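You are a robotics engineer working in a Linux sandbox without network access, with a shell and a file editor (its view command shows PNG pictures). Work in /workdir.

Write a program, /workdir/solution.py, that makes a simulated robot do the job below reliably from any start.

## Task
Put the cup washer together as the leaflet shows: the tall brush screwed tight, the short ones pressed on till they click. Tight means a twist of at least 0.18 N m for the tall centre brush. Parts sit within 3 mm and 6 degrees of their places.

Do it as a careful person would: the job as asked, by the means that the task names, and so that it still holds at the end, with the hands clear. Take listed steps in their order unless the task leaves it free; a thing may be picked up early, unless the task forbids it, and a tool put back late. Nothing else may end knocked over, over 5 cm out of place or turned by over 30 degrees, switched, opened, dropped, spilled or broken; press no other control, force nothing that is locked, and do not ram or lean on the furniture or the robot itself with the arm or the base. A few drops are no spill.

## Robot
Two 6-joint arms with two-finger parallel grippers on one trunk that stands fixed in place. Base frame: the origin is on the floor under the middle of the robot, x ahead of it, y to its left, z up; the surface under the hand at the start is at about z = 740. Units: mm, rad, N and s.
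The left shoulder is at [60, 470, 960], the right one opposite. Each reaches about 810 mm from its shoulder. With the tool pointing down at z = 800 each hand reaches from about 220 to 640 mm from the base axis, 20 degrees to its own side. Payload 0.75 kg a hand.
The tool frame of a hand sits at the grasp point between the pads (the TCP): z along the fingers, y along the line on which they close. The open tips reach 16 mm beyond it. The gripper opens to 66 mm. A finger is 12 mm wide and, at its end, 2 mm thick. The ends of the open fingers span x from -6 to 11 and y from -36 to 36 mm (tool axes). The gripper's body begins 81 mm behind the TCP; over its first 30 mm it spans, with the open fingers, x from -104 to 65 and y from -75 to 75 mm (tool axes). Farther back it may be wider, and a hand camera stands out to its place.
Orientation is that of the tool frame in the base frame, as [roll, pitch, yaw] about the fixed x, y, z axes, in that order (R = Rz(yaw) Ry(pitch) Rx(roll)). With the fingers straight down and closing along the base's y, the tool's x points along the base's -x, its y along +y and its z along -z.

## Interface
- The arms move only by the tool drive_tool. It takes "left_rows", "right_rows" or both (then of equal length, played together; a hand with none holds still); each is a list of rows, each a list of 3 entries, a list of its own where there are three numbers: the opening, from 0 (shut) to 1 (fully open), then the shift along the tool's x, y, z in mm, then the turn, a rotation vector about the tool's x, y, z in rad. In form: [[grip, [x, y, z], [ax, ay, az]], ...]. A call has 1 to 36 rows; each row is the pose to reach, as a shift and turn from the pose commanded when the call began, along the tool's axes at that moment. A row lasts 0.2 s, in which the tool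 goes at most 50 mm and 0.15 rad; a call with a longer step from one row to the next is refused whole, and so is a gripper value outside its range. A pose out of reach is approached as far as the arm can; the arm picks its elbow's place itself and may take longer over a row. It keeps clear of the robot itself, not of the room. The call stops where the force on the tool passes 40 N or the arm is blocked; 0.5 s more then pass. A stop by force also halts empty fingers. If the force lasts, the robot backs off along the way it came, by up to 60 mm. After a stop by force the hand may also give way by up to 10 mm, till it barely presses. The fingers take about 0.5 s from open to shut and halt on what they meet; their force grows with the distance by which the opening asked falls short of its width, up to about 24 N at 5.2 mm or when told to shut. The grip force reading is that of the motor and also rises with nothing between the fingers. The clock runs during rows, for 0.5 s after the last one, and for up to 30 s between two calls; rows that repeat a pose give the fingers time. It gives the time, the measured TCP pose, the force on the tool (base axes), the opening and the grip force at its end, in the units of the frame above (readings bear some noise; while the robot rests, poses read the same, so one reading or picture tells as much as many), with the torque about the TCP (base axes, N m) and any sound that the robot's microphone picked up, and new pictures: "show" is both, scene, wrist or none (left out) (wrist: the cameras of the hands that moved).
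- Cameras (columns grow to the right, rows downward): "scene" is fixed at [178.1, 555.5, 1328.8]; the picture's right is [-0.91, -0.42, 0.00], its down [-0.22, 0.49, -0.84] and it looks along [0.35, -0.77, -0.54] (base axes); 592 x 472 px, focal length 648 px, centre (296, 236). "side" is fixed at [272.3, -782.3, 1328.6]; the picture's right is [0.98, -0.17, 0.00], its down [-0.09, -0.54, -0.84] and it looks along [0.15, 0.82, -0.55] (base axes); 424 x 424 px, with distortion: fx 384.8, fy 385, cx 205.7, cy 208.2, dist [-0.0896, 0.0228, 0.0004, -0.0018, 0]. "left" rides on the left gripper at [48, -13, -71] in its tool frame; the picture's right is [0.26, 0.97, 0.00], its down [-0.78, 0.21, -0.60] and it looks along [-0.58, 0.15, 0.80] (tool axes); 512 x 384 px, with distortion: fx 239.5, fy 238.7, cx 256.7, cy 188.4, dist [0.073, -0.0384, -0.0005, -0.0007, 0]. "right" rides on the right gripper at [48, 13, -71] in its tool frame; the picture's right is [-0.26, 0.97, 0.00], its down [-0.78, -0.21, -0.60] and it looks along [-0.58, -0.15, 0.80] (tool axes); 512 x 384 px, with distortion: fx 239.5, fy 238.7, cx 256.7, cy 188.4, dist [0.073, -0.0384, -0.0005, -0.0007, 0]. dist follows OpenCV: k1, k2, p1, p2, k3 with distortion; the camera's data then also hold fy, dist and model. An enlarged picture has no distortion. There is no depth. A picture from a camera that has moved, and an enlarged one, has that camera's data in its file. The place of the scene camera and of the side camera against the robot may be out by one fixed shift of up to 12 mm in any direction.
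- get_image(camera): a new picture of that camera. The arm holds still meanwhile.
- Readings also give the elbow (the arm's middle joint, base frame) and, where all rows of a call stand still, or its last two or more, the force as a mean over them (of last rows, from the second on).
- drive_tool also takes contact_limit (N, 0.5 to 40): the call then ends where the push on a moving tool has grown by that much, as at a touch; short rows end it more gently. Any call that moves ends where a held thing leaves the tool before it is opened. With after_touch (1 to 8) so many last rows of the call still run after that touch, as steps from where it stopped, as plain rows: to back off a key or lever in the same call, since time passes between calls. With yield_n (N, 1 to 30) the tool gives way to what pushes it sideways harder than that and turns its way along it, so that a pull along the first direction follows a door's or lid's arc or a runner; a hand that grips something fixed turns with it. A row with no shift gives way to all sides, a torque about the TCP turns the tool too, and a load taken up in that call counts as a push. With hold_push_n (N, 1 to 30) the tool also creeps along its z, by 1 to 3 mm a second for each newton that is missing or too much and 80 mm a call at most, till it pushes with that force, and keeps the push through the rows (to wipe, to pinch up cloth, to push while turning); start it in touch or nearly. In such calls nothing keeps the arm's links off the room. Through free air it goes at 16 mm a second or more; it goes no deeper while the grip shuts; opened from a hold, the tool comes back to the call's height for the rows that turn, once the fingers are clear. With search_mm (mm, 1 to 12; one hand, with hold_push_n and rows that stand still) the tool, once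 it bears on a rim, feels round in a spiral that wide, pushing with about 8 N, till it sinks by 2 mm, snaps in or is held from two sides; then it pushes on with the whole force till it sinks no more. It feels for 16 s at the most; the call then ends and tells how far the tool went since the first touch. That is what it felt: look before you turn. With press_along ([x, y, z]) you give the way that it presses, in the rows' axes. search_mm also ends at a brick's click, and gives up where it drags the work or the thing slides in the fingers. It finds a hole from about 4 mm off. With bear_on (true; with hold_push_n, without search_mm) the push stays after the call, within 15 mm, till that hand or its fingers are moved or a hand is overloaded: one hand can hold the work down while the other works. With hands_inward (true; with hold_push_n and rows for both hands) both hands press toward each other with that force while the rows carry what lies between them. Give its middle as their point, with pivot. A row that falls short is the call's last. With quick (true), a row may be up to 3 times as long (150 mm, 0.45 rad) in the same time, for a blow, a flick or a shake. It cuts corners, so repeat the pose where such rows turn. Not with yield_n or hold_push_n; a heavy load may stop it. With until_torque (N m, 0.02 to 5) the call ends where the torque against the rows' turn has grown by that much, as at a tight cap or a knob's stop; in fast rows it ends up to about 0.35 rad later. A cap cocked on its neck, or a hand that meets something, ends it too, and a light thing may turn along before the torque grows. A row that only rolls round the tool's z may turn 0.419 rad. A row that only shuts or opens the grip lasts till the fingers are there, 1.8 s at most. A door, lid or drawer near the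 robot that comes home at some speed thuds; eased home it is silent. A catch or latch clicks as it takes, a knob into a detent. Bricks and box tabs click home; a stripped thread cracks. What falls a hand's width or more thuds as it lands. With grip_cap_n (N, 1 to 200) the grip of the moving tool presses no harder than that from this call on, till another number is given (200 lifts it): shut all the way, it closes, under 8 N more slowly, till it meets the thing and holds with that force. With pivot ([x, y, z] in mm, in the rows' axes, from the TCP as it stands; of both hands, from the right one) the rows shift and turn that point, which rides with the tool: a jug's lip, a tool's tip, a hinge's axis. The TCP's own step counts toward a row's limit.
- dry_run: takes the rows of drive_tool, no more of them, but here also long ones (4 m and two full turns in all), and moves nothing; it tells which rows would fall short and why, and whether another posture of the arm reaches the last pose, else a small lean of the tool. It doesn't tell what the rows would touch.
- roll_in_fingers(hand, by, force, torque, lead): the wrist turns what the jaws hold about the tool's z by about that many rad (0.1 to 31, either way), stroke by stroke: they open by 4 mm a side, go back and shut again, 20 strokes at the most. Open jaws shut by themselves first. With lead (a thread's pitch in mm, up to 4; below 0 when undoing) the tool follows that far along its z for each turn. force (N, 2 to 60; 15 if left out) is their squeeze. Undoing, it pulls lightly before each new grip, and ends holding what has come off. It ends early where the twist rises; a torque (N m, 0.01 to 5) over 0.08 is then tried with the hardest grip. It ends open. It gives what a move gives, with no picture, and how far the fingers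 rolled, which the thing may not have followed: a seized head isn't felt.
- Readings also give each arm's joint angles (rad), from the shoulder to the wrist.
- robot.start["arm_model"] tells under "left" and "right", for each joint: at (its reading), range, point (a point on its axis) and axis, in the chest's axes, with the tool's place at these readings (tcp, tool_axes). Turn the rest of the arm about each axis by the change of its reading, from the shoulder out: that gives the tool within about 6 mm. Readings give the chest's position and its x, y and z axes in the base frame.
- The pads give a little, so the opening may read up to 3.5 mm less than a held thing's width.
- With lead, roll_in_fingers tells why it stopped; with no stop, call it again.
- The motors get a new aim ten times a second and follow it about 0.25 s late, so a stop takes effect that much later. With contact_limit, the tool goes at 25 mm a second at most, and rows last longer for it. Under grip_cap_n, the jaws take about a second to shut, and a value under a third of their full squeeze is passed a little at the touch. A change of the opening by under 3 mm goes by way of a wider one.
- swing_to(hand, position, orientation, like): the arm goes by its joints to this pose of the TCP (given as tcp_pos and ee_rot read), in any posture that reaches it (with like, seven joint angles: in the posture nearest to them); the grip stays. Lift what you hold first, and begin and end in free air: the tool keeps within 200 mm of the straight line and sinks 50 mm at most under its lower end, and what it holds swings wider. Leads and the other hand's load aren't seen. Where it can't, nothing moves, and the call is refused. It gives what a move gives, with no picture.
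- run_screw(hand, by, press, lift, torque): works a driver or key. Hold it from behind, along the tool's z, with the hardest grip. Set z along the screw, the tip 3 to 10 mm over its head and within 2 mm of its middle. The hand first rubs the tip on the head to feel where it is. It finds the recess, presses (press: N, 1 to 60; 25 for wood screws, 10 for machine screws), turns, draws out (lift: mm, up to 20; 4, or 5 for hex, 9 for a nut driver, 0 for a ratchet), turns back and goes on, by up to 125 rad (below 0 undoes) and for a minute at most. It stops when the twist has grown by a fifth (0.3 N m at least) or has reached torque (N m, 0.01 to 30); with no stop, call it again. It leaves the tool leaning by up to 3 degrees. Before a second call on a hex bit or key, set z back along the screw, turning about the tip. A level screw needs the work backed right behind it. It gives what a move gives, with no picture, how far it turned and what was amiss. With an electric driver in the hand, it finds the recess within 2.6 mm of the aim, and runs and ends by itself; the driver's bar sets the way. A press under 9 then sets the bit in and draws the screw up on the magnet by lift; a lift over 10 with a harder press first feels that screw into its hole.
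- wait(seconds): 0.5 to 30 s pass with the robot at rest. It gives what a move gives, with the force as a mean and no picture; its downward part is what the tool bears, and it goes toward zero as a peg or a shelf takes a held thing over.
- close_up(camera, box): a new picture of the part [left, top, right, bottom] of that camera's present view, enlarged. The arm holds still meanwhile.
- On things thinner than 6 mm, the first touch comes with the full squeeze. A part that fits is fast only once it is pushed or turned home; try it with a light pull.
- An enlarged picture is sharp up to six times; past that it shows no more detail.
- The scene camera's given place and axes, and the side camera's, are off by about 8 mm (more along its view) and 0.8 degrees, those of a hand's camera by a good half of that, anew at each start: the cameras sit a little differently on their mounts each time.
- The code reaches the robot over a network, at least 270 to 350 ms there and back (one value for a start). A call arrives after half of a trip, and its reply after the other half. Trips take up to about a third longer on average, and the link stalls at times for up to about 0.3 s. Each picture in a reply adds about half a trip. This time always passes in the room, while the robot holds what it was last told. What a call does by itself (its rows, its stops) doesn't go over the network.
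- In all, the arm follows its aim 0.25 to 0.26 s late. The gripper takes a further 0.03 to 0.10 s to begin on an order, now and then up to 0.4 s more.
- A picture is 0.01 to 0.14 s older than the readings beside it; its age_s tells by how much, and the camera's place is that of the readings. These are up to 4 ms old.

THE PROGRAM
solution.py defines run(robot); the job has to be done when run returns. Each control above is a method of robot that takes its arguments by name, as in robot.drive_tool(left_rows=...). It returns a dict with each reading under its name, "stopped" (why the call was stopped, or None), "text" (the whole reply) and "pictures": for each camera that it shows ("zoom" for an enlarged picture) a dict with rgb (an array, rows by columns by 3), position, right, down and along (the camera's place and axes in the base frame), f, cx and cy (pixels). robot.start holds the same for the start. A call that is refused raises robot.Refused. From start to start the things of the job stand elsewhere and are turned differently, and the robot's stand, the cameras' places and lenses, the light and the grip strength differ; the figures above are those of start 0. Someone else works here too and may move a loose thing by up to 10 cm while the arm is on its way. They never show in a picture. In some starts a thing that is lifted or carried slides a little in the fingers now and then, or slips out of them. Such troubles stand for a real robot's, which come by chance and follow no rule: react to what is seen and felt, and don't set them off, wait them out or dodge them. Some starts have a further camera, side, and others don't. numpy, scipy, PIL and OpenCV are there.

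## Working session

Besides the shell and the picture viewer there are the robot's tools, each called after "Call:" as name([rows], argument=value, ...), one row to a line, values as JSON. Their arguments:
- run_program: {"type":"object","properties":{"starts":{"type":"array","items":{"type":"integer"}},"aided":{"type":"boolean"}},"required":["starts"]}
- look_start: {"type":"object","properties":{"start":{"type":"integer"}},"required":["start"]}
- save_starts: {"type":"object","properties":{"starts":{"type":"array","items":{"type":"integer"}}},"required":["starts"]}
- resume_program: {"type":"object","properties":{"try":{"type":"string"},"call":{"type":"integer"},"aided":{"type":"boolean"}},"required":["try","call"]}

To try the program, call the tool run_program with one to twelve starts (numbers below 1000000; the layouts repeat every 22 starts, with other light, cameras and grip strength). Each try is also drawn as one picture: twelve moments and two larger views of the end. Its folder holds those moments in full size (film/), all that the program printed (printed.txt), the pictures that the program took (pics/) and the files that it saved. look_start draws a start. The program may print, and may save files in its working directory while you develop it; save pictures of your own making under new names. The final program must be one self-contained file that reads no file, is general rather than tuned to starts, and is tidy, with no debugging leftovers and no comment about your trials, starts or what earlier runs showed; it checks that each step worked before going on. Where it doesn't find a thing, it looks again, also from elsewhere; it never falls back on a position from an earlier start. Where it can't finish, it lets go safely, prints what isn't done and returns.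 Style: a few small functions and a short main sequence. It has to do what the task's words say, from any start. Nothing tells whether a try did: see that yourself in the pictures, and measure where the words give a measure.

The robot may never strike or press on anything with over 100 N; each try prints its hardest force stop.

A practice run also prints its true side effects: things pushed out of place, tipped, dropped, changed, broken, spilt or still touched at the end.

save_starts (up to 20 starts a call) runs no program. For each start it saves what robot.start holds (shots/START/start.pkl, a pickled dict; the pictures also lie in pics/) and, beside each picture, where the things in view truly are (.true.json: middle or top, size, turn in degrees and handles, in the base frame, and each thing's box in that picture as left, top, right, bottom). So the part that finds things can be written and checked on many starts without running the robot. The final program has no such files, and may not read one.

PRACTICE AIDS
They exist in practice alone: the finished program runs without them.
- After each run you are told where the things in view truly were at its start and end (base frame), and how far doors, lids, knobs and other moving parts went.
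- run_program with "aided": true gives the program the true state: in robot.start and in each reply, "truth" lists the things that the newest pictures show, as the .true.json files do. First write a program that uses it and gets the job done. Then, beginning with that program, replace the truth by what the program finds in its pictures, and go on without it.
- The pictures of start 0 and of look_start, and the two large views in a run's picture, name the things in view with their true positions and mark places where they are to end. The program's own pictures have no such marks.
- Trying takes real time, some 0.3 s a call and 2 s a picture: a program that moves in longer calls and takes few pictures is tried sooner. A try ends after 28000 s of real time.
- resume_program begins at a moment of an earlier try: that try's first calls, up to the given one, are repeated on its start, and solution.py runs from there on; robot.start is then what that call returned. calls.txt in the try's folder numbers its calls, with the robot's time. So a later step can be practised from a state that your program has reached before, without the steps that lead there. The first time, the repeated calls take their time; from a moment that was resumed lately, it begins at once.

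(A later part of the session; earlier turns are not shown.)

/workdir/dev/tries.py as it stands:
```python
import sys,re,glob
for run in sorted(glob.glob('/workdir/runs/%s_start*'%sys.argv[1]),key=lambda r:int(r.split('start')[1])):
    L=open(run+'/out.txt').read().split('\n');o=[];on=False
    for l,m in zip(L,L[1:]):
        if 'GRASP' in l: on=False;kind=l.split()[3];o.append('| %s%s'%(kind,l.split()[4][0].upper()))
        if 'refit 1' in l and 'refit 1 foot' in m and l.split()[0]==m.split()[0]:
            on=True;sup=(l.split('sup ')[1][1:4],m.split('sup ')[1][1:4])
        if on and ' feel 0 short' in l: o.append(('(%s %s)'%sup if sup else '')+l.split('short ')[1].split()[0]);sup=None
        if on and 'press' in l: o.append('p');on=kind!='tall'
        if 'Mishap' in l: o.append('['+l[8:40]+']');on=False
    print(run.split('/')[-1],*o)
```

Call:
run_program(starts=[111,223,224,226,227,229,231,233,234,235,237,239], aided=true)

```text
start 111: the program ran to its end; ended at 1319 s after 584 calls; force stops 0; side effects: none; picture: runs/022_start111/film.png
truly, at the start (base frame, mm): cup washer foot middle [535.0, 35.0, 759.0], turned -90.0 degrees; splash pan middle [380.0, -84.0, 749.0], turned -85.0 degrees; tie ring middle [358.0, 85.0, 746.0], turned -45.0 degrees; tall centre brush middle [449.0, 235.0, 821.0], turned 91.0 degrees; short side brush middle [307.0, 233.0, 806.0], turned 91.0 degrees; short side brush middle [375.0, 234.0, 806.0], turned 91.0 degrees; short side brush middle [523.0, 236.0, 806.0], turned 91.0 degrees; short side brush middle [591.0, 237.0, 806.0], turned 91.0 degrees; brush rack middle [449.0, 235.0, 750.0], turned -89.0 degrees; noodle box middle [385.0, -250.0, 757.0], turned -2.0 degrees; broth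 pack middle [365.0, -345.0, 772.0], turned -84.0 degrees; mustard tub middle [535.0, -250.0, 760.0], turned -90.0 degrees
truly, at the end (base frame, mm): cup washer foot middle [338.0, 107.0, 759.0], turned -90.0 degrees; splash pan middle [338.0, 107.0, 765.0], turned -90.0 degrees; tie ring middle [339.0, 108.0, 862.0], turned 0.0 degrees; tall centre brush middle [338.0, 107.0, 833.0], turned 32.0 degrees; short side brush middle [392.0, 107.0, 818.0], turned 141.0 degrees; short side brush middle [338.0, 53.0, 818.0], turned 23.0 degrees; short side brush middle [284.0, 107.0, 818.0], turned 113.0 degrees; short side brush middle [338.0, 161.0, 818.0], turned 46.0 degrees; brown carton left bottom flap middle [360.0, -490.0, 748.0], turned to 0.0 degrees (shut 90.0, open 0.0); brown carton front bottom flap middle [356.0, -525.0, 742.0], turned to 0.0 degrees (shut 90.0, open 0.0); broth pack middle [365.0, -345.0, 772.0], turned -84.0 degrees; brown carton left wall middle [450.0, -490.0, 748.0], turned to 2.0 degrees (shut 90.0, open 0.0); brown carton middle [450.0, -525.0, 742.0], turned -90.0 degrees; kimchi jar middle [500.0, -340.0, 770.0], turned -90.0 degrees; brown carton left top flap middle [540.0, -490.0, 748.0], turned to 0.0 degrees (shut 90.0, open 0.0); brown carton back bottom flap middle [356.0, -675.0, 751.0], turned to 0.0 degrees (shut 90.0, open 0.0)
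truly, parts that move: brown carton left bottom flap turns from 90 (shut) to 0 (open) degrees: 0 at the start, 0 to 0 on the way, 0 at the end; brown carton front bottom flap turns from 90 (shut) to 0 (open) degrees: 0 at the start, 0 to 0 on the way, 0 at the end; brown carton left wall turns from 90 (shut) to 0 (open) degrees: 2 at the start, 2 to 2 on the way, 2 at the end; brown carton left top flap turns from 90 (shut) to 0 (open) degrees: 0 at the start, 0 to 0 on the way, 0 at the end; brown carton back bottom flap turns from 90 (shut) to 0 (open) degrees: 0 at the start, 0 to 0 on the way, 0 at the end; brown carton front top flap turns from 90 (shut) to 0 (open) degrees: 0 at the start, 0 to 0 on the way, 0 at the end; brown carton back top flap turns from 90 (shut) to 0 (open) degrees: 0 at the start, 0 to 0 on the way, 0 at the end

start 223: the program ran to its end; ended at 1389 s after 621 calls; force stops 0; side effects: none; picture: runs/022_start223/film.png
truly, at the start (base frame, mm): cup washer foot middle [535.0, -115.0, 759.0], turned -90.0 degrees; splash pan middle [363.0, -245.0, 749.0], turned -79.0 degrees; tie ring middle [358.0, -65.0, 746.0], turned -45.0 degrees; tall centre brush middle [460.0, 60.0, 821.0], turned 90.0 degrees; short side brush middle [288.0, 106.0, 798.0], turned -157.0 degrees; short side brush middle [386.0, 60.0, 806.0], turned 90.0 degrees; short side brush middle [537.0, 40.0, 806.0], turned -122.0 degrees; short side brush middle [592.0, 105.0, 798.0], turned -23.0 degrees; noodle box middle [385.0, -400.0, 757.0], turned -2.0 degrees; brush rack middle [460.0, 60.0, 750.0], turned -90.0 degrees; broth pack middle [365.0, -495.0, 772.0], turned -84.0 degrees
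truly, at the end (base frame, mm): cup washer foot middle [350.0, -66.0, 759.0], turned -90.0 degrees; splash pan middle [350.0, -67.0, 765.0], turned 180.0 degrees; tie ring middle [349.0, -66.0, 862.0], turned -1.0 degrees; tall centre brush middle [350.0, -66.0, 833.0], turned 45.0 degrees; short side brush middle [350.0, -120.0, 818.0], turned 165.0 degrees; short side brush middle [404.0, -67.0, 818.0], turned 23.0 degrees; short side brush middle [296.0, -66.0, 818.0], turned -123.0 degrees; short side brush middle [351.0, -12.0, 818.0], turned -96.0 degrees; broth pack middle [365.0, -495.0, 772.0], turned -84.0 degrees; noodle box middle [385.0, -400.0, 757.0], turned -2.0 degrees; kimchi jar middle [500.0, -490.0, 770.0], turned -90.0 degrees; brown carton left bottom flap middle [360.0, -640.0, 748.0], turned to 0.0 degrees (shut 90.0, open 0.0); mustard tub middle [535.0, -400.0, 760.0], turned -90.0 degrees; brown carton left wall middle [450.0, -640.0, 748.0], turned to 2.0 degrees (shut 90.0, open 0.0); brown carton front bottom flap middle [356.0, -675.0, 742.0], turned to 0.0 degrees (shut 90.0, open 0.0); brown carton middle [450.0, -675.0, 742.0], turned -90.0 degrees
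truly, parts that move: brown carton left bottom flap turns from 90 (shut) to 0 (open) degrees: 0 at the start, 0 to 0 on the way, 0 at the end; brown carton left wall turns from 90 (shut) to 0 (open) degrees: 2 at the start, 2 to 2 on the way, 2 at the end; brown carton front bottom flap turns from 90 (shut) to 0 (open) degrees: 0 at the start, 0 to 0 on the way, 0 at the end; brown carton left top flap turns from 90 (shut) to 0 (open) degrees: 0 at the start, 0 to 0 on the way, 0 at the end; brown carton front top flap turns from 90 (shut) to 0 (open) degrees: 0 at the start, 0 to 0 on the way, 0 at the end

start 224: the program ran to its end; ended at 1596 s after 695 calls; force stops 0; side effects: none; picture: runs/022_start224/film.png
truly, at the start (base frame, mm): cup washer foot middle [535.0, -15.0, 759.0], turned -90.0 degrees; splash pan middle [402.0, -168.0, 749.0], turned -83.0 degrees; tie ring middle [358.0, 35.0, 746.0], turned -45.0 degrees; tall centre brush middle [460.0, 160.0, 821.0], turned 90.0 degrees; short side brush middle [318.0, 160.0, 806.0], turned 90.0 degrees; short side brush middle [381.0, 201.0, 798.0], turned -119.0 degrees; short side brush middle [520.0, 210.0, 798.0], turned 176.0 degrees; short side brush middle [543.0, 136.0, 806.0], turned 85.0 degrees; brush rack middle [460.0, 160.0, 750.0], turned -90.0 degrees; noodle box middle [385.0, -300.0, 757.0], turned -2.0 degrees; broth pack middle [365.0, -395.0, 772.0], turned -84.0 degrees
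truly, at the end (base frame, mm): cup washer foot middle [363.0, 34.0, 759.0], turned -92.0 degrees; splash pan middle [364.0, 33.0, 765.0], turned -92.0 degrees; tie ring middle [364.0, 34.0, 862.0], turned -2.0 degrees; tall centre brush middle [363.0, 34.0, 833.0], turned 52.0 degrees; short side brush middle [361.0, -20.0, 818.0], turned 44.0 degrees; short side brush middle [417.0, 32.0, 818.0], turned -98.0 degrees; short side brush middle [309.0, 35.0, 818.0], turned -145.0 degrees; short side brush middle [365.0, 87.0, 818.0], turned 60.0 degrees; broth pack middle [365.0, -395.0, 772.0], turned -84.0 degrees; brown carton left bottom flap middle [360.0, -540.0, 748.0], turned to 0.0 degrees (shut 90.0, open 0.0); brown carton left wall middle [450.0, -540.0, 748.0], turned to 2.0 degrees (shut 90.0, open 0.0); brown carton front bottom flap middle [356.0, -575.0, 742.0], turned to 0.0 degrees (shut 90.0, open 0.0); kimchi jar middle [500.0, -390.0, 770.0], turned -90.0 degrees; brown carton middle [450.0, -575.0, 742.0], turned -90.0 degrees; noodle box middle [385.0, -300.0, 757.0], turned -2.0 degrees; brown carton left top flap middle [540.0, -540.0, 748.0], turned to 0.0 degrees (shut 90.0, open 0.0)
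truly, parts that move: brown carton left bottom flap turns from 90 (shut) to 0 (open) degrees: 0 at the start, 0 to 0 on the way, 0 at the end; brown carton left wall turns from 90 (shut) to 0 (open) degrees: 2 at the start, 2 to 2 on the way, 2 at the end; brown carton front bottom flap turns from 90 (shut) to 0 (open) degrees: 0 at the start, 0 to 0 on the way, 0 at the end; brown carton left top flap turns from 90 (shut) to 0 (open) degrees: 0 at the start, 0 to 0 on the way, 0 at the end; brown carton front top flap turns from 90 (shut) to 0 (open) degrees: 0 at the start, 0 to 0 on the way, 0 at the end

start 226: the program ran to its end; ended at 1675 s after 692 calls; force stops 0; side effects: none; picture: runs/022_start226/film.png
truly, at the start (base frame, mm): cup washer foot middle [540.0, -74.0, 759.0], turned -93.0 degrees; splash pan middle [401.0, -213.0, 749.0], turned -80.0 degrees; tie ring middle [358.0, -15.0, 746.0], turned -45.0 degrees; tall centre brush middle [460.0, 110.0, 821.0], turned 90.0 degrees; short side brush middle [318.0, 110.0, 806.0], turned 90.0 degrees; short side brush middle [383.0, 153.0, 798.0], turned 172.0 degrees; short side brush middle [534.0, 110.0, 806.0], turned 90.0 degrees; short side brush middle [602.0, 110.0, 806.0], turned 90.0 degrees; brush rack middle [460.0, 110.0, 750.0], turned -90.0 degrees; noodle box middle [385.0, -350.0, 757.0], turned -2.0 degrees; mustard tub middle [535.0, -350.0, 760.0], turned -90.0 degrees; broth pack middle [365.0, -445.0, 772.0], turned -84.0 degrees; kimchi jar middle [500.0, -440.0, 770.0], turned -90.0 degrees
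truly, at the end (base frame, mm): cup washer foot middle [376.0, -20.0, 759.0], turned -95.0 degrees; splash pan middle [376.0, -20.0, 765.0], turned -95.0 degrees; tie ring middle [376.0, -20.0, 862.0], turned -4.0 degrees; tall centre brush middle [376.0, -20.0, 833.0], turned 65.0 degrees; short side brush middle [322.0, -16.0, 818.0], turned 85.0 degrees; short side brush middle [371.0, -74.0, 818.0], turned -59.0 degrees; short side brush middle [430.0, -25.0, 818.0], turned 129.0 degrees; short side brush middle [381.0, 33.0, 818.0], turned 85.0 degrees; broth pack middle [365.0, -445.0, 772.0], turned -84.0 degrees; kimchi jar middle [500.0, -440.0, 770.0], turned -90.0 degrees; brown carton left bottom flap middle [360.0, -590.0, 748.0], turned to 0.0 degrees (shut 90.0, open 0.0); noodle box middle [385.0, -350.0, 757.0], turned -2.0 degrees; brown carton left wall middle [450.0, -590.0, 748.0], turned to 2.0 degrees (shut 90.0, open 0.0); brown carton front bottom flap middle [356.0, -625.0, 742.0], turned to 0.0 degrees (shut 90.0, open 0.0); brown carton middle [450.0, -625.0, 742.0], turned -90.0 degrees; brown carton left top flap middle [540.0, -590.0, 748.0], turned to 0.0 degrees (shut 90.0, open 0.0)
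truly, parts that move: brown carton left bottom flap turns from 90 (shut) to 0 (open) degrees: 0 at the start, 0 to 0 on the way, 0 at the end; brown carton left wall turns from 90 (shut) to 0 (open) degrees: 2 at the start, 2 to 2 on the way, 2 at the end; brown carton front bottom flap turns from 90 (shut) to 0 (open) degrees: 0 at the start, 0 to 0 on the way, 0 at the end; brown carton left top flap turns from 90 (shut) to 0 (open) degrees: 0 at the start, 0 to 0 on the way, 0 at the end; brown carton front top flap turns from 90 (shut) to 0 (open) degrees: 0 at the start, 0 to 0 on the way, 0 at the end

start 227: the program ran to its end; ended at 2233 s after 925 calls; force stops 0; side effects: none; picture: runs/022_start227/film.png
truly, at the start (base frame, mm): cup washer foot middle [485.0, -65.0, 759.0], turned -90.0 degrees; splash pan middle [326.0, -200.0, 749.0], turned -70.0 degrees; tie ring middle [308.0, -15.0, 746.0], turned -45.0 degrees; tall centre brush middle [410.0, 110.0, 821.0], turned 90.0 degrees; short side brush middle [276.0, 136.0, 806.0], turned 27.0 degrees; short side brush middle [336.0, 110.0, 806.0], turned 90.0 degrees; short side brush middle [484.0, 127.0, 806.0], turned -21.0 degrees; short side brush middle [573.0, 26.0, 760.0], turned -165.0 degrees; brush rack middle [410.0, 110.0, 750.0], turned -90.0 degrees; noodle box middle [335.0, -350.0, 757.0], turned -2.0 degrees; mustard tub middle [485.0, -350.0, 760.0], turned -90.0 degrees; cup washer leaflet middle [698.0, -91.0, 873.0], turned -89.0 degrees; broth pack middle [315.0, -445.0, 772.0], turned -84.0 degrees; kimchi jar middle [450.0, -440.0, 770.0], turned -90.0 degrees
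truly, at the end (base frame, mm): cup washer foot middle [296.0, -17.0, 759.0], turned -91.0 degrees; splash pan middle [297.0, -18.0, 765.0], turned -91.0 degrees; tie ring middle [296.0, -18.0, 862.0], turned -91.0 degrees; tall centre brush middle [296.0, -17.0, 833.0], turned 48.0 degrees; short side brush middle [350.0, -18.0, 818.0], turned 75.0 degrees; short side brush middle [242.0, -16.0, 818.0], turned 141.0 degrees; short side brush middle [295.0, -71.0, 818.0], turned -60.0 degrees; short side brush middle [297.0, 37.0, 818.0], turned -121.0 degrees; broth pack middle [315.0, -445.0, 772.0], turned -84.0 degrees; kimchi jar middle [450.0, -440.0, 770.0], turned -90.0 degrees; brown carton left bottom flap middle [310.0, -590.0, 748.0], turned to 0.0 degrees (shut 90.0, open 0.0); brown carton left wall middle [400.0, -590.0, 748.0], turned to 2.0 degrees (shut 90.0, open 0.0); noodle box middle [335.0, -350.0, 757.0], turned -2.0 degrees; brown carton front bottom flap middle [306.0, -625.0, 742.0], turned to 0.0 degrees (shut 90.0, open 0.0); brown carton middle [400.0, -625.0, 742.0], turned -90.0 degrees; brown carton left top flap middle [490.0, -590.0, 748.0], turned to 0.0 degrees (shut 90.0, open 0.0)
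truly, parts that move: brown carton left wall turns from 90 (shut) to 0 (open) degrees: 2 at the start, 2 to 2 on the way, 2 at the end; brown carton left top flap turns from 90 (shut) to 0 (open) degrees: 0 at the start, 0 to 0 on the way, 0 at the end; brown carton front top flap turns from 90 (shut) to 0 (open) degrees: 0 at the start, 0 to 0 on the way, 0 at the end; brown carton left bottom flap turns from 90 (shut) to 0 (open) degrees: 0 at the start, 0 to 0 on the way, 0 at the end; brown carton front bottom flap turns from 90 (shut) to 0 (open) degrees: 0 at the start, 0 to 0 on the way, 0 at the end

start 229: the program ran to its end; ended at 1437 s after 629 calls; force stops 0; side effects: none; picture: runs/022_start229/film.png
truly, at the start (base frame, mm): cup washer foot middle [526.0, -32.0, 759.0], turned -92.0 degrees; splash pan middle [375.0, -140.0, 749.0], turned -78.0 degrees; tie ring middle [348.0, 40.0, 746.0], turned -1.0 degrees; tall centre brush middle [499.0, 172.0, 821.0], turned 94.0 degrees; short side brush middle [292.0, 200.0, 798.0], turned -67.0 degrees; short side brush middle [401.0, 180.0, 806.0], turned -41.0 degrees; short side brush middle [515.0, 94.0, 798.0], turned 173.0 degrees; short side brush middle [713.0, 179.0, 798.0], turned 48.0 degrees; brush rack middle [460.0, 160.0, 750.0], turned -90.0 degrees; noodle box middle [385.0, -300.0, 757.0], turned -2.0 degrees; broth pack middle [365.0, -395.0, 772.0], turned -84.0 degrees; mustard tub middle [535.0, -300.0, 760.0], turned -90.0 degrees; kimchi jar middle [500.0, -390.0, 770.0], turned -90.0 degrees
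truly, at the end (base frame, mm): cup washer foot middle [381.0, 41.0, 759.0], turned -93.0 degrees; splash pan middle [381.0, 41.0, 765.0], turned 177.0 degrees; tie ring middle [381.0, 41.0, 862.0], turned -3.0 degrees; tall centre brush middle [381.0, 41.0, 833.0], turned 50.0 degrees; short side brush middle [435.0, 39.0, 818.0], turned -27.0 degrees; short side brush middle [378.0, -12.0, 818.0], turned -88.0 degrees; short side brush middle [327.0, 44.0, 818.0], turned 168.0 degrees; short side brush middle [383.0, 95.0, 818.0], turned -68.0 degrees; broth pack middle [365.0, -395.0, 772.0], turned -84.0 degrees; brown carton left bottom flap middle [360.0, -540.0, 748.0], turned to 0.0 degrees (shut 90.0, open 0.0); brown carton left wall middle [450.0, -540.0, 748.0], turned to 2.0 degrees (shut 90.0, open 0.0); brown carton front bottom flap middle [356.0, -575.0, 742.0], turned to 0.0 degrees (shut 90.0, open 0.0); kimchi jar middle [500.0, -390.0, 770.0], turned -90.0 degrees; brown carton middle [450.0, -575.0, 742.0], turned -90.0 degrees; noodle box middle [385.0, -300.0, 757.0], turned -2.0 degrees; brown carton left top flap middle [540.0, -540.0, 748.0], turned to 0.0 degrees (shut 90.0, open 0.0)
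truly, parts that move: brown carton left bottom flap turns from 90 (shut) to 0 (open) degrees: 0 at the start, 0 to 0 on the way, 0 at the end; brown carton left wall turns from 90 (shut) to 0 (open) degrees: 2 at the start, 2 to 2 on the way, 2 at the end; brown carton front bottom flap turns from 90 (shut) to 0 (open) degrees: 0 at the start, 0 to 0 on the way, 0 at the end; brown carton left top flap turns from 90 (shut) to 0 (open) degrees: 0 at the start, 0 to 0 on the way, 0 at the end

start 231: the program ran to its end; ended at 1699 s after 730 calls; force stops 0; side effects: none; picture: runs/022_start231/film.png
truly, at the start (base frame, mm): cup washer foot middle [535.0, -115.0, 759.0], turned -90.0 degrees; splash pan middle [383.0, -250.0, 749.0], turned -77.0 degrees; tie ring middle [358.0, -65.0, 746.0], turned -45.0 degrees; tall centre brush middle [460.0, 60.0, 821.0], turned 90.0 degrees; short side brush middle [293.0, 105.0, 798.0], turned 158.0 degrees; short side brush middle [386.0, 60.0, 806.0], turned 90.0 degrees; short side brush middle [544.0, -21.0, 772.0], turned 36.0 degrees; short side brush middle [613.0, 74.0, 806.0], turned 75.0 degrees; brush rack middle [460.0, 60.0, 750.0], turned -90.0 degrees; noodle box middle [385.0, -400.0, 757.0], turned -2.0 degrees; mustard tub middle [535.0, -400.0, 760.0], turned -90.0 degrees; broth pack middle [365.0, -495.0, 772.0], turned -84.0 degrees; kimchi jar middle [500.0, -490.0, 770.0], turned -90.0 degrees; cup washer leaflet middle [745.0, -135.0, 873.0], turned -90.0 degrees
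truly, at the end (base frame, mm): cup washer foot middle [387.0, -66.0, 759.0], turned -88.0 degrees; splash pan middle [387.0, -66.0, 765.0], turned -178.0 degrees; tie ring middle [388.0, -66.0, 862.0], turned -88.0 degrees; tall centre brush middle [387.0, -66.0, 833.0], turned 46.0 degrees; short side brush middle [333.0, -67.0, 818.0], turned -43.0 degrees; short side brush middle [389.0, -120.0, 818.0], turned 79.0 degrees; short side brush middle [441.0, -64.0, 818.0], turned 150.0 degrees; short side brush middle [386.0, -12.0, 818.0], turned 32.0 degrees; broth pack middle [365.0, -495.0, 772.0], turned -84.0 degrees; noodle box middle [385.0, -400.0, 757.0], turned -2.0 degrees; kimchi jar middle [500.0, -490.0, 770.0], turned -90.0 degrees; brown carton left bottom flap middle [360.0, -640.0, 748.0], turned to 0.0 degrees (shut 90.0, open 0.0); mustard tub middle [535.0, -400.0, 760.0], turned -90.0 degrees; brown carton left wall middle [450.0, -640.0, 748.0], turned to 2.0 degrees (shut 90.0, open 0.0); brown carton front bottom flap middle [356.0, -675.0, 742.0], turned to 0.0 degrees (shut 90.0, open 0.0); brown carton middle [450.0, -675.0, 742.0], turned -90.0 degrees
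truly, parts that move: brown carton left bottom flap turns from 90 (shut) to 0 (open) degrees: 0 at the start, 0 to 0 on the way, 0 at the end; brown carton left wall turns from 90 (shut) to 0 (open) degrees: 2 at the start, 2 to 2 on the way, 2 at the end; brown carton front bottom flap turns from 90 (shut) to 0 (open) degrees: 0 at the start, 0 to 0 on the way, 0 at the end; brown carton left top flap turns from 90 (shut) to 0 (open) degrees: 0 at the start, 0 to 0 on the way, 0 at the end; brown carton front top flap turns from 90 (shut) to 0 (open) degrees: 0 at the start, 0 to 0 on the way, 0 at the end

start 233: the program ran to its end; ended at 1674 s after 710 calls; force stops 0; side effects: none; picture: runs/022_start233/film.png
truly, at the start (base frame, mm): cup washer foot middle [472.0, -93.0, 759.0], turned -80.0 degrees; splash pan middle [325.0, -190.0, 749.0], turned -78.0 degrees; tie ring middle [273.0, 14.0, 746.0], turned -91.0 degrees; tall centre brush middle [398.0, 127.0, 821.0], turned 89.0 degrees; short side brush middle [275.0, 152.0, 806.0], turned -57.0 degrees; short side brush middle [324.0, 128.0, 806.0], turned 89.0 degrees; short side brush middle [542.0, 60.0, 798.0], turned 130.0 degrees; short side brush middle [540.0, 125.0, 806.0], turned 89.0 degrees; brush rack middle [398.0, 127.0, 750.0], turned -91.0 degrees; noodle box middle [335.0, -350.0, 757.0], turned -2.0 degrees; mustard tub middle [485.0, -350.0, 760.0], turned -90.0 degrees; broth pack middle [315.0, -445.0, 772.0], turned -84.0 degrees; cup washer leaflet middle [690.0, -113.0, 873.0], turned -90.0 degrees; kimchi jar middle [450.0, -440.0, 770.0], turned -90.0 degrees
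truly, at the end (base frame, mm): cup washer foot middle [303.0, 1.0, 759.0], turned -74.0 degrees; splash pan middle [303.0, 1.0, 765.0], turned -75.0 degrees; tie ring middle [303.0, 1.0, 862.0], turned 106.0 degrees; tall centre brush middle [303.0, 1.0, 833.0], turned -18.0 degrees; short side brush middle [318.0, -51.0, 818.0], turned -63.0 degrees; short side brush middle [355.0, 16.0, 818.0], turned 127.0 degrees; short side brush middle [289.0, 53.0, 818.0], turned 100.0 degrees; short side brush middle [251.0, -13.0, 818.0], turned 122.0 degrees; broth pack middle [315.0, -445.0, 772.0], turned -84.0 degrees; kimchi jar middle [450.0, -440.0, 770.0], turned -90.0 degrees; brown carton left wall middle [400.0, -590.0, 748.0], turned to 2.0 degrees (shut 90.0, open 0.0); brown carton left bottom flap middle [310.0, -590.0, 748.0], turned to 0.0 degrees (shut 90.0, open 0.0); noodle box middle [335.0, -350.0, 757.0], turned -2.0 degrees; brown carton middle [400.0, -625.0, 742.0], turned -90.0 degrees; brown carton front bottom flap middle [306.0, -625.0, 742.0], turned to 0.0 degrees (shut 90.0, open 0.0); brown carton left top flap middle [490.0, -590.0, 748.0], turned to 0.0 degrees (shut 90.0, open 0.0)
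truly, parts that move: brown carton left wall turns from 90 (shut) to 0 (open) degrees: 2 at the start, 2 to 2 on the way, 2 at the end; brown carton left bottom flap turns from 90 (shut) to 0 (open) degrees: 0 at the start, 0 to 0 on the way, 0 at the end; brown carton front bottom flap turns from 90 (shut) to 0 (open) degrees: 0 at the start, 0 to 0 on the way, 0 at the end; brown carton left top flap turns from 90 (shut) to 0 (open) degrees: 0 at the start, 0 to 0 on the way, 0 at the end; brown carton front top flap turns from 90 (shut) to 0 (open) degrees: 0 at the start, 0 to 0 on the way, 0 at the end

start 234: the program ran to its end; ended at 1322 s after 581 calls; force stops 0; side effects: none; picture: runs/022_start234/film.png
truly, at the start (base frame, mm): cup washer foot middle [540.0, 49.0, 759.0], turned -87.0 degrees; splash pan middle [381.0, -98.0, 749.0], turned -80.0 degrees; tie ring middle [358.0, 85.0, 746.0], turned -45.0 degrees; tall centre brush middle [460.0, 210.0, 821.0], turned 90.0 degrees; short side brush middle [318.0, 210.0, 806.0], turned 90.0 degrees; short side brush middle [387.0, 257.0, 798.0], turned -88.0 degrees; short side brush middle [535.0, 233.0, 806.0], turned 117.0 degrees; short side brush middle [602.0, 210.0, 806.0], turned 90.0 degrees; brush rack middle [460.0, 210.0, 750.0], turned -90.0 degrees; noodle box middle [385.0, -250.0, 757.0], turned -2.0 degrees; broth pack middle [365.0, -345.0, 772.0], turned -84.0 degrees; mustard tub middle [535.0, -250.0, 760.0], turned -90.0 degrees
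truly, at the end (base frame, mm): cup washer foot middle [399.0, 62.0, 759.0], turned -94.0 degrees; splash pan middle [398.0, 62.0, 765.0], turned -94.0 degrees; tie ring middle [399.0, 62.0, 862.0], turned -3.0 degrees; tall centre brush middle [399.0, 62.0, 833.0], turned 31.0 degrees; short side brush middle [395.0, 9.0, 818.0], turned 41.0 degrees; short side brush middle [453.0, 59.0, 818.0], turned -25.0 degrees; short side brush middle [345.0, 66.0, 818.0], turned 136.0 degrees; short side brush middle [402.0, 116.0, 818.0], turned 41.0 degrees; brown carton left bottom flap middle [360.0, -490.0, 748.0], turned to 0.0 degrees (shut 90.0, open 0.0); brown carton front bottom flap middle [356.0, -525.0, 742.0], turned to 0.0 degrees (shut 90.0, open 0.0); brown carton left wall middle [450.0, -490.0, 748.0], turned to 2.0 degrees (shut 90.0, open 0.0); broth pack middle [365.0, -345.0, 772.0], turned -84.0 degrees; kimchi jar middle [500.0, -340.0, 770.0], turned -90.0 degrees; brown carton left top flap middle [540.0, -490.0, 748.0], turned to 0.0 degrees (shut 90.0, open 0.0); brown carton back bottom flap middle [356.0, -675.0, 751.0], turned to 0.0 degrees (shut 90.0, open 0.0); brown carton front top flap middle [544.0, -525.0, 742.0], turned to 0.0 degrees (shut 90.0, open 0.0)
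truly, parts that move: brown carton left bottom flap turns from 90 (shut) to 0 (open) degrees: 0 at the start, 0 to 0 on the way, 0 at the end; brown carton front bottom flap turns from 90 (shut) to 0 (open) degrees: 0 at the start, 0 to 0 on the way, 0 at the end; brown carton left wall turns from 90 (shut) to 0 (open) degrees: 2 at the start, 2 to 2 on the way, 2 at the end; brown carton left top flap turns from 90 (shut) to 0 (open) degrees: 0 at the start, 0 to 0 on the way, 0 at the end; brown carton back bottom flap turns from 90 (shut) to 0 (open) degrees: 0 at the start, 0 to 0 on the way, 0 at the end; brown carton back wall turns from 90 (shut) to 0 (open) degrees: 178 at the start, 178 to 178 on the way, 178 at the end; brown carton front top flap turns from 90 (shut) to 0 (open) degrees: 0 at the start, 0 to 0 on the way, 0 at the end; brown carton back top flap turns from 90 (shut) to 0 (open) degrees: 0 at the start, 0 to 0 on the way, 0 at the end

start 235: the program ran to its end; ended at 1320 s after 588 calls; force stops 0; side effects: none; picture: runs/022_start235/film.png
truly, at the start (base frame, mm): cup washer foot middle [545.0, -80.0, 759.0], turned -89.0 degrees; splash pan middle [374.0, -201.0, 749.0], turned -84.0 degrees; tie ring middle [358.0, -15.0, 746.0], turned -45.0 degrees; tall centre brush middle [460.0, 110.0, 821.0], turned 90.0 degrees; short side brush middle [276.0, 142.0, 798.0], turned -21.0 degrees; short side brush middle [386.0, 110.0, 806.0], turned 90.0 degrees; short side brush middle [534.0, 110.0, 806.0], turned 90.0 degrees; short side brush middle [602.0, 110.0, 806.0], turned 90.0 degrees; brush rack middle [460.0, 110.0, 750.0], turned -90.0 degrees; noodle box middle [385.0, -350.0, 757.0], turned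 -2.0 degrees
truly, at the end (base frame, mm): cup washer foot middle [349.0, -14.0, 759.0], turned -92.0 degrees; splash pan middle [348.0, -15.0, 765.0], turned -92.0 degrees; tie ring middle [349.0, -14.0, 862.0], turned -1.0 degrees; tall centre brush middle [349.0, -14.0, 833.0], turned 45.0 degrees; short side brush middle [295.0, -13.0, 818.0], turned -22.0 degrees; short side brush middle [347.0, -68.0, 818.0], turned 44.0 degrees; short side brush middle [403.0, -16.0, 818.0], turned 111.0 degrees; short side brush middle [350.0, 40.0, 818.0], turned 67.0 degrees; broth pack middle [365.0, -445.0, 772.0], turned -84.0 degrees; brown carton left bottom flap middle [360.0, -590.0, 748.0], turned to 0.0 degrees (shut 90.0, open 0.0); kimchi jar middle [500.0, -440.0, 770.0], turned -90.0 degrees; noodle box middle [385.0, -350.0, 757.0], turned -2.0 degrees; brown carton left wall middle [450.0, -590.0, 748.0], turned to 2.0 degrees (shut 90.0, open 0.0); brown carton front bottom flap middle [356.0, -625.0, 742.0], turned to 0.0 degrees (shut 90.0, open 0.0); brown carton middle [450.0, -625.0, 742.0], turned -90.0 degrees; brown carton left top flap middle [540.0, -590.0, 748.0], turned to 0.0 degrees (shut 90.0, open 0.0)
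truly, parts that move: brown carton left bottom flap turns from 90 (shut) to 0 (open) degrees: 0 at the start, 0 to 0 on the way, 0 at the end; brown carton left wall turns from 90 (shut) to 0 (open) degrees: 2 at the start, 2 to 2 on the way, 2 at the end; brown carton front bottom flap turns from 90 (shut) to 0 (open) degrees: 0 at the start, 0 to 0 on the way, 0 at the end; brown carton left top flap turns from 90 (shut) to 0 (open) degrees: 0 at the start, 0 to 0 on the way, 0 at the end; brown carton front top flap turns from 90 (shut) to 0 (open) degrees: 0 at the start, 0 to 0 on the way, 0 at the end

start 237: the program ran to its end; ended at 1293 s after 579 calls; force stops 0; side effects: none; picture: runs/022_start237/film.png
truly, at the start (base frame, mm): cup washer foot middle [535.0, 35.0, 759.0], turned -90.0 degrees; splash pan middle [384.0, -90.0, 749.0], turned -86.0 degrees; tie ring middle [358.0, 85.0, 746.0], turned -45.0 degrees; tall centre brush middle [460.0, 210.0, 821.0], turned 90.0 degrees; short side brush middle [318.0, 210.0, 806.0], turned 90.0 degrees; short side brush middle [386.0, 210.0, 806.0], turned 90.0 degrees; short side brush middle [538.0, 167.0, 798.0], turned 0.0 degrees; short side brush middle [598.0, 189.0, 806.0], turned -95.0 degrees; noodle box middle [385.0, -250.0, 757.0], turned -2.0 degrees; broth pack middle [365.0, -345.0, 772.0], turned -84.0 degrees; mustard tub middle [535.0, -250.0, 760.0], turned -90.0 degrees; kimchi jar middle [500.0, -340.0, 770.0], turned -90.0 degrees; brush rack middle [460.0, 210.0, 750.0], turned -90.0 degrees; cup washer leaflet middle [745.0, 15.0, 873.0], turned -90.0 degrees
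truly, at the end (base frame, mm): cup washer foot middle [371.0, 83.0, 759.0], turned -91.0 degrees; splash pan middle [371.0, 82.0, 765.0], turned -92.0 degrees; tie ring middle [371.0, 83.0, 862.0], turned -2.0 degrees; tall centre brush middle [371.0, 83.0, 833.0], turned 31.0 degrees; short side brush middle [425.0, 82.0, 818.0], turned 134.0 degrees; short side brush middle [370.0, 29.0, 818.0], turned 44.0 degrees; short side brush middle [317.0, 84.0, 818.0], turned 67.0 degrees; short side brush middle [373.0, 137.0, 818.0], turned -142.0 degrees; brown carton left bottom flap middle [360.0, -490.0, 748.0], turned to 0.0 degrees (shut 90.0, open 0.0); brown carton front bottom flap middle [356.0, -525.0, 742.0], turned to 0.0 degrees (shut 90.0, open 0.0); broth pack middle [365.0, -345.0, 772.0], turned -84.0 degrees; brown carton left wall middle [450.0, -490.0, 748.0], turned to 2.0 degrees (shut 90.0, open 0.0); brown carton middle [450.0, -525.0, 742.0], turned -90.0 degrees; kimchi jar middle [500.0, -340.0, 770.0], turned -90.0 degrees; brown carton back bottom flap middle [356.0, -675.0, 751.0], turned to 0.0 degrees (shut 90.0, open 0.0); brown carton left top flap middle [540.0, -490.0, 748.0], turned to 0.0 degrees (shut 90.0, open 0.0)
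truly, parts that move: brown carton left bottom flap turns from 90 (shut) to 0 (open) degrees: 0 at the start, 0 to 0 on the way, 0 at the end; brown carton front bottom flap turns from 90 (shut) to 0 (open) degrees: 0 at the start, 0 to 0 on the way, 0 at the end; brown carton left wall turns from 90 (shut) to 0 (open) degrees: 2 at the start, 2 to 2 on the way, 2 at the end; brown carton back bottom flap turns from 90 (shut) to 0 (open) degrees: 0 at the start, 0 to 0 on the way, 0 at the end; brown carton left top flap turns from 90 (shut) to 0 (open) degrees: 0 at the start, 0 to 0 on the way, 0 at the end; brown carton front top flap turns from 90 (shut) to 0 (open) degrees: 0 at the start, 0 to 0 on the way, 0 at the end

start 239: the program ran to its end; ended at 2361 s after 963 calls; force stops 0; side effects: none; picture: runs/022_start239/film.png
truly, at the start (base frame, mm): cup washer foot middle [535.0, -15.0, 759.0], turned -90.0 degrees; splash pan middle [383.0, -149.0, 749.0], turned -74.0 degrees; tie ring middle [358.0, 35.0, 746.0], turned -45.0 degrees; tall centre brush middle [460.0, 160.0, 821.0], turned 90.0 degrees; short side brush middle [302.0, 168.0, 806.0], turned -36.0 degrees; short side brush middle [386.0, 160.0, 806.0], turned 90.0 degrees; short side brush middle [534.0, 160.0, 806.0], turned 90.0 degrees; short side brush middle [595.0, 185.0, 806.0], turned 53.0 degrees; brush rack middle [460.0, 160.0, 750.0], turned -90.0 degrees; noodle box middle [385.0, -300.0, 757.0], turned -2.0 degrees; broth pack middle [365.0, -395.0, 772.0], turned -84.0 degrees
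truly, at the end (base frame, mm): cup washer foot middle [353.0, 31.0, 759.0], turned -92.0 degrees; splash pan middle [353.0, 31.0, 765.0], turned 178.0 degrees; tie ring middle [353.0, 31.0, 862.0], turned -2.0 degrees; tall centre brush middle [353.0, 31.0, 833.0], turned 42.0 degrees; short side brush middle [351.0, -23.0, 818.0], turned -83.0 degrees; short side brush middle [407.0, 29.0, 818.0], turned 132.0 degrees; short side brush middle [299.0, 33.0, 818.0], turned 110.0 degrees; short side brush middle [355.0, 85.0, 818.0], turned 5.0 degrees; broth pack middle [365.0, -395.0, 772.0], turned -84.0 degrees; brown carton left bottom flap middle [360.0, -540.0, 748.0], turned to 0.0 degrees (shut 90.0, open 0.0); brown carton left wall middle [450.0, -540.0, 748.0], turned to 2.0 degrees (shut 90.0, open 0.0); brown carton front bottom flap middle [356.0, -575.0, 742.0], turned to 0.0 degrees (shut 90.0, open 0.0); kimchi jar middle [500.0, -390.0, 770.0], turned -90.0 degrees; brown carton middle [450.0, -575.0, 742.0], turned -90.0 degrees; brown carton left top flap middle [540.0, -540.0, 748.0], turned to 0.0 degrees (shut 90.0, open 0.0); noodle box middle [385.0, -300.0, 757.0], turned -2.0 degrees
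truly, parts that move: brown carton left bottom flap turns from 90 (shut) to 0 (open) degrees: 0 at the start, 0 to 0 on the way, 0 at the end; brown carton left wall turns from 90 (shut) to 0 (open) degrees: 2 at the start, 2 to 2 on the way, 2 at the end; brown carton front bottom flap turns from 90 (shut) to 0 (open) degrees: 0 at the start, 0 to 0 on the way, 0 at the end; brown carton left top flap turns from 90 (shut) to 0 (open) degrees: 0 at the start, 0 to 0 on the way, 0 at the end; brown carton front top flap turns from 90 (shut) to 0 (open) degrees: 0 at the start, 0 to 0 on the way, 0 at the end; brown carton back bottom flap turns from 90 (shut) to 0 (open) degrees: 0 at the start, 0 to 0 on the way, 0 at the end
```

```bash
cd /workdir && python dev/tries.py 022 2>&1 | tail -40; grep -H "Mishap\|REFUSED\|thud\|pop\|crack\|Stopped" runs/022_start*/out.txt | cut -c1-220 | head -40
```

```text
022_start111 | ringR | footR | panR (.32 .70)0.7 p | tallL (.71 .57)2.3 p | shortL (.49 .74)1.3 p | shortL (.47 .70)0.8 p | shortL (.42 .75)1.0 p | shortL (.49 .55)1.2 p | ringR (.59 .49)1.3 p
022_start223 | ringR | footR | panR (.28 .66)-0.3 p | tallL (.73 .46)2.5 p | shortR (.35 .75)0.8 p | shortR (.46 .72)0.9 p | shortL (.36 .65)0.7 p | shortL (.42 .38)1.3 p | ringR (.55 .63)18.2 (.51 .67)17.8 (.55 .63)18.3 (.54 .66)0.4 p
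022_start224 | ringR | footR | panR (.36 .67)18.3 (.38 .62)2.1 p | tallL (.72 .51)2.1 p | shortL (.46 .80)0.3 p | shortL (.48 .71)0.5 p | shortL (.44 .72)1.9 p | shortL (.54 .52)0.7 p | ringR [stopped in row 10 (right hand): ] | ringR (.67 .63)0.9 p
022_start226 | ringR [the tie ring is not in the finge] [stopped in row 1 (right hand): t] | ringR | footR | panR (.24 .64)0.1 p | tallL (.67 .61)4.2 p | shortL (.36 .72)1.8 p | shortL (.43 .65)1.9 p | shortL (.42 .64)1.1 p | shortL (.37 .57)1.5 p | ringR (.63 .67)1.6 p
022_start227 | ringR [the tie ring is not where it sho] | ringR | footR | panR (.22 .71)-0.3 p | tallL (.70 .59)4.0 p | shortL (.38 .66)2.5 p | shortL (.47 .74)2.2 p | shortL (.51 .74)0.6 p [the short brush does not sit in ] | shortR (.46 .72)2.1 p | shortL | shortR | shortR (.44 .64)1.4 p | ringR (.75 .64)0.5 p
022_start229 | ringR | shortL | footR | panR (.30 .74)18.5 (.26 .74)4.3 p | tallL (.78 .62)2.6 p | shortL (.49 .73)1.8 p | shortL (.55 .69)0.8 p | shortL (.31 .65)1.5 p | shortL (.42 .50)0.8 p | ringR (.66 .60)1.0 p
022_start231 | ringR | shortR | footR [the foot is not where it should ] | footR | panR (.28 .70)1.4 p | tallL (.71 .50)2.3 p | shortR (.36 .72)-1.0 p | shortR (.44 .63)2.1 p | shortL (.36 .66)2.7 p | shortL (.41 .49)0.7 p | ringR (.71 .60)0.5 p
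022_start233 | ringR | footR | panR [the splash pan is not where it s] | footR | panR (.25 .75)3.3 p | tallL (.73 .58)3.7 p | shortL (.53 .74)1.0 p | shortL (.54 .74)0.5 p | shortL (.46 .72)1.5 p | shortL (.51 .41)0.8 p | ringR (.74 .60)0.3 p
022_start234 | ringR | footL | panR (.24 .71)-0.0 p | tallL (.72 .60)3.3 p | shortL (.52 .78)0.0 p | shortL (.51 .76)0.5 p | shortL (.43 .70)1.4 p | shortL (.60 .55)1.7 p | ringR (.64 .55)3.2 p
022_start235 | ringR | footR | panR (.30 .69)0.2 p | tallL (.72 .67)2.9 p | shortL (.52 .71)1.4 p | shortL (.49 .73)1.7 p | shortL (.53 .71)0.6 p | shortL (.53 .55)1.9 p | ringR (.53 .69)4.0 p
022_start237 | ringR | footR | panR (.40 .67)2.6 p | tallL (.73 .72)2.9 p | shortL (.52 .73)0.7 p | shortL (.50 .66)0.0 p | shortL (.43 .75)-1.0 p | shortL (.61 .55)2.0 p | ringR (.62 .57)4.0 p
022_start239 | ringR | footR | panR [the foot is not where it should ] | footR | panR (.43 .77)-0.0 p | tallL [the tall brush is not in the fin] [stopped in row 1 (left hand): th] | tallL (.77 .61)3.2 p | shortL (.42 .80)0.6 p | shortL (.52 .75)0.3 p | shortL (.48 .72)0.7 p | shortL (.49 .55)0.3 p | ringR [the tie ring is not in the finge] [stopped in row 1 (right hand): t] | ringR (.72 .67)1.4 p
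runs/022_start224/out.txt:Mishap: stopped in row 10 (right hand): the held thing left the tool; the commanded pose is now the measured one
runs/022_start226/out.txt:Mishap: the tie ring is not in the fingers
runs/022_start226/out.txt:Mishap: stopped in row 1 (right hand): the held thing left the tool; the commanded pose is now the measured one
runs/022_start227/out.txt:Mishap: the tie ring is not where it should be
runs/022_start227/out.txt:Mishap: the short brush does not sit in its place
runs/022_start227/out.txt:   #700 t=1715.0 heard: pop
runs/022_start231/out.txt:Mishap: the foot is not where it should be
runs/022_start233/out.txt:Mishap: the splash pan is not where it should be
runs/022_start239/out.txt:Mishap: the foot is not where it should be
runs/022_start239/out.txt:Mishap: the tall brush is not in the fingers
runs/022_start239/out.txt:Mishap: stopped in row 1 (left hand): the held thing left the tool; the commanded pose is now the measured one
runs/022_start239/out.txt:Mishap: the tie ring is not in the fingers
runs/022_start239/out.txt:Mishap: stopped in row 1 (right hand): the held thing left the tool; the commanded pose is now the measured one
```

```bash
cd /workdir; wc -l dev/p*.py; cat dev/build.py
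```

```text
  247 dev/p1_arm.py
  497 dev/p2_see.py
  243 dev/p3_cell.py
  234 dev/p4_job.py
 1221 total
import glob
def source(): return ''.join(open(f).read() for f in sorted(glob.glob('/workdir/dev/p[0-9]_*.py')))
def code():
    import linecache
    s=source();linecache.cache['core']=(len(s),None,s.splitlines(True),'core');return compile(s,'core','exec')
```

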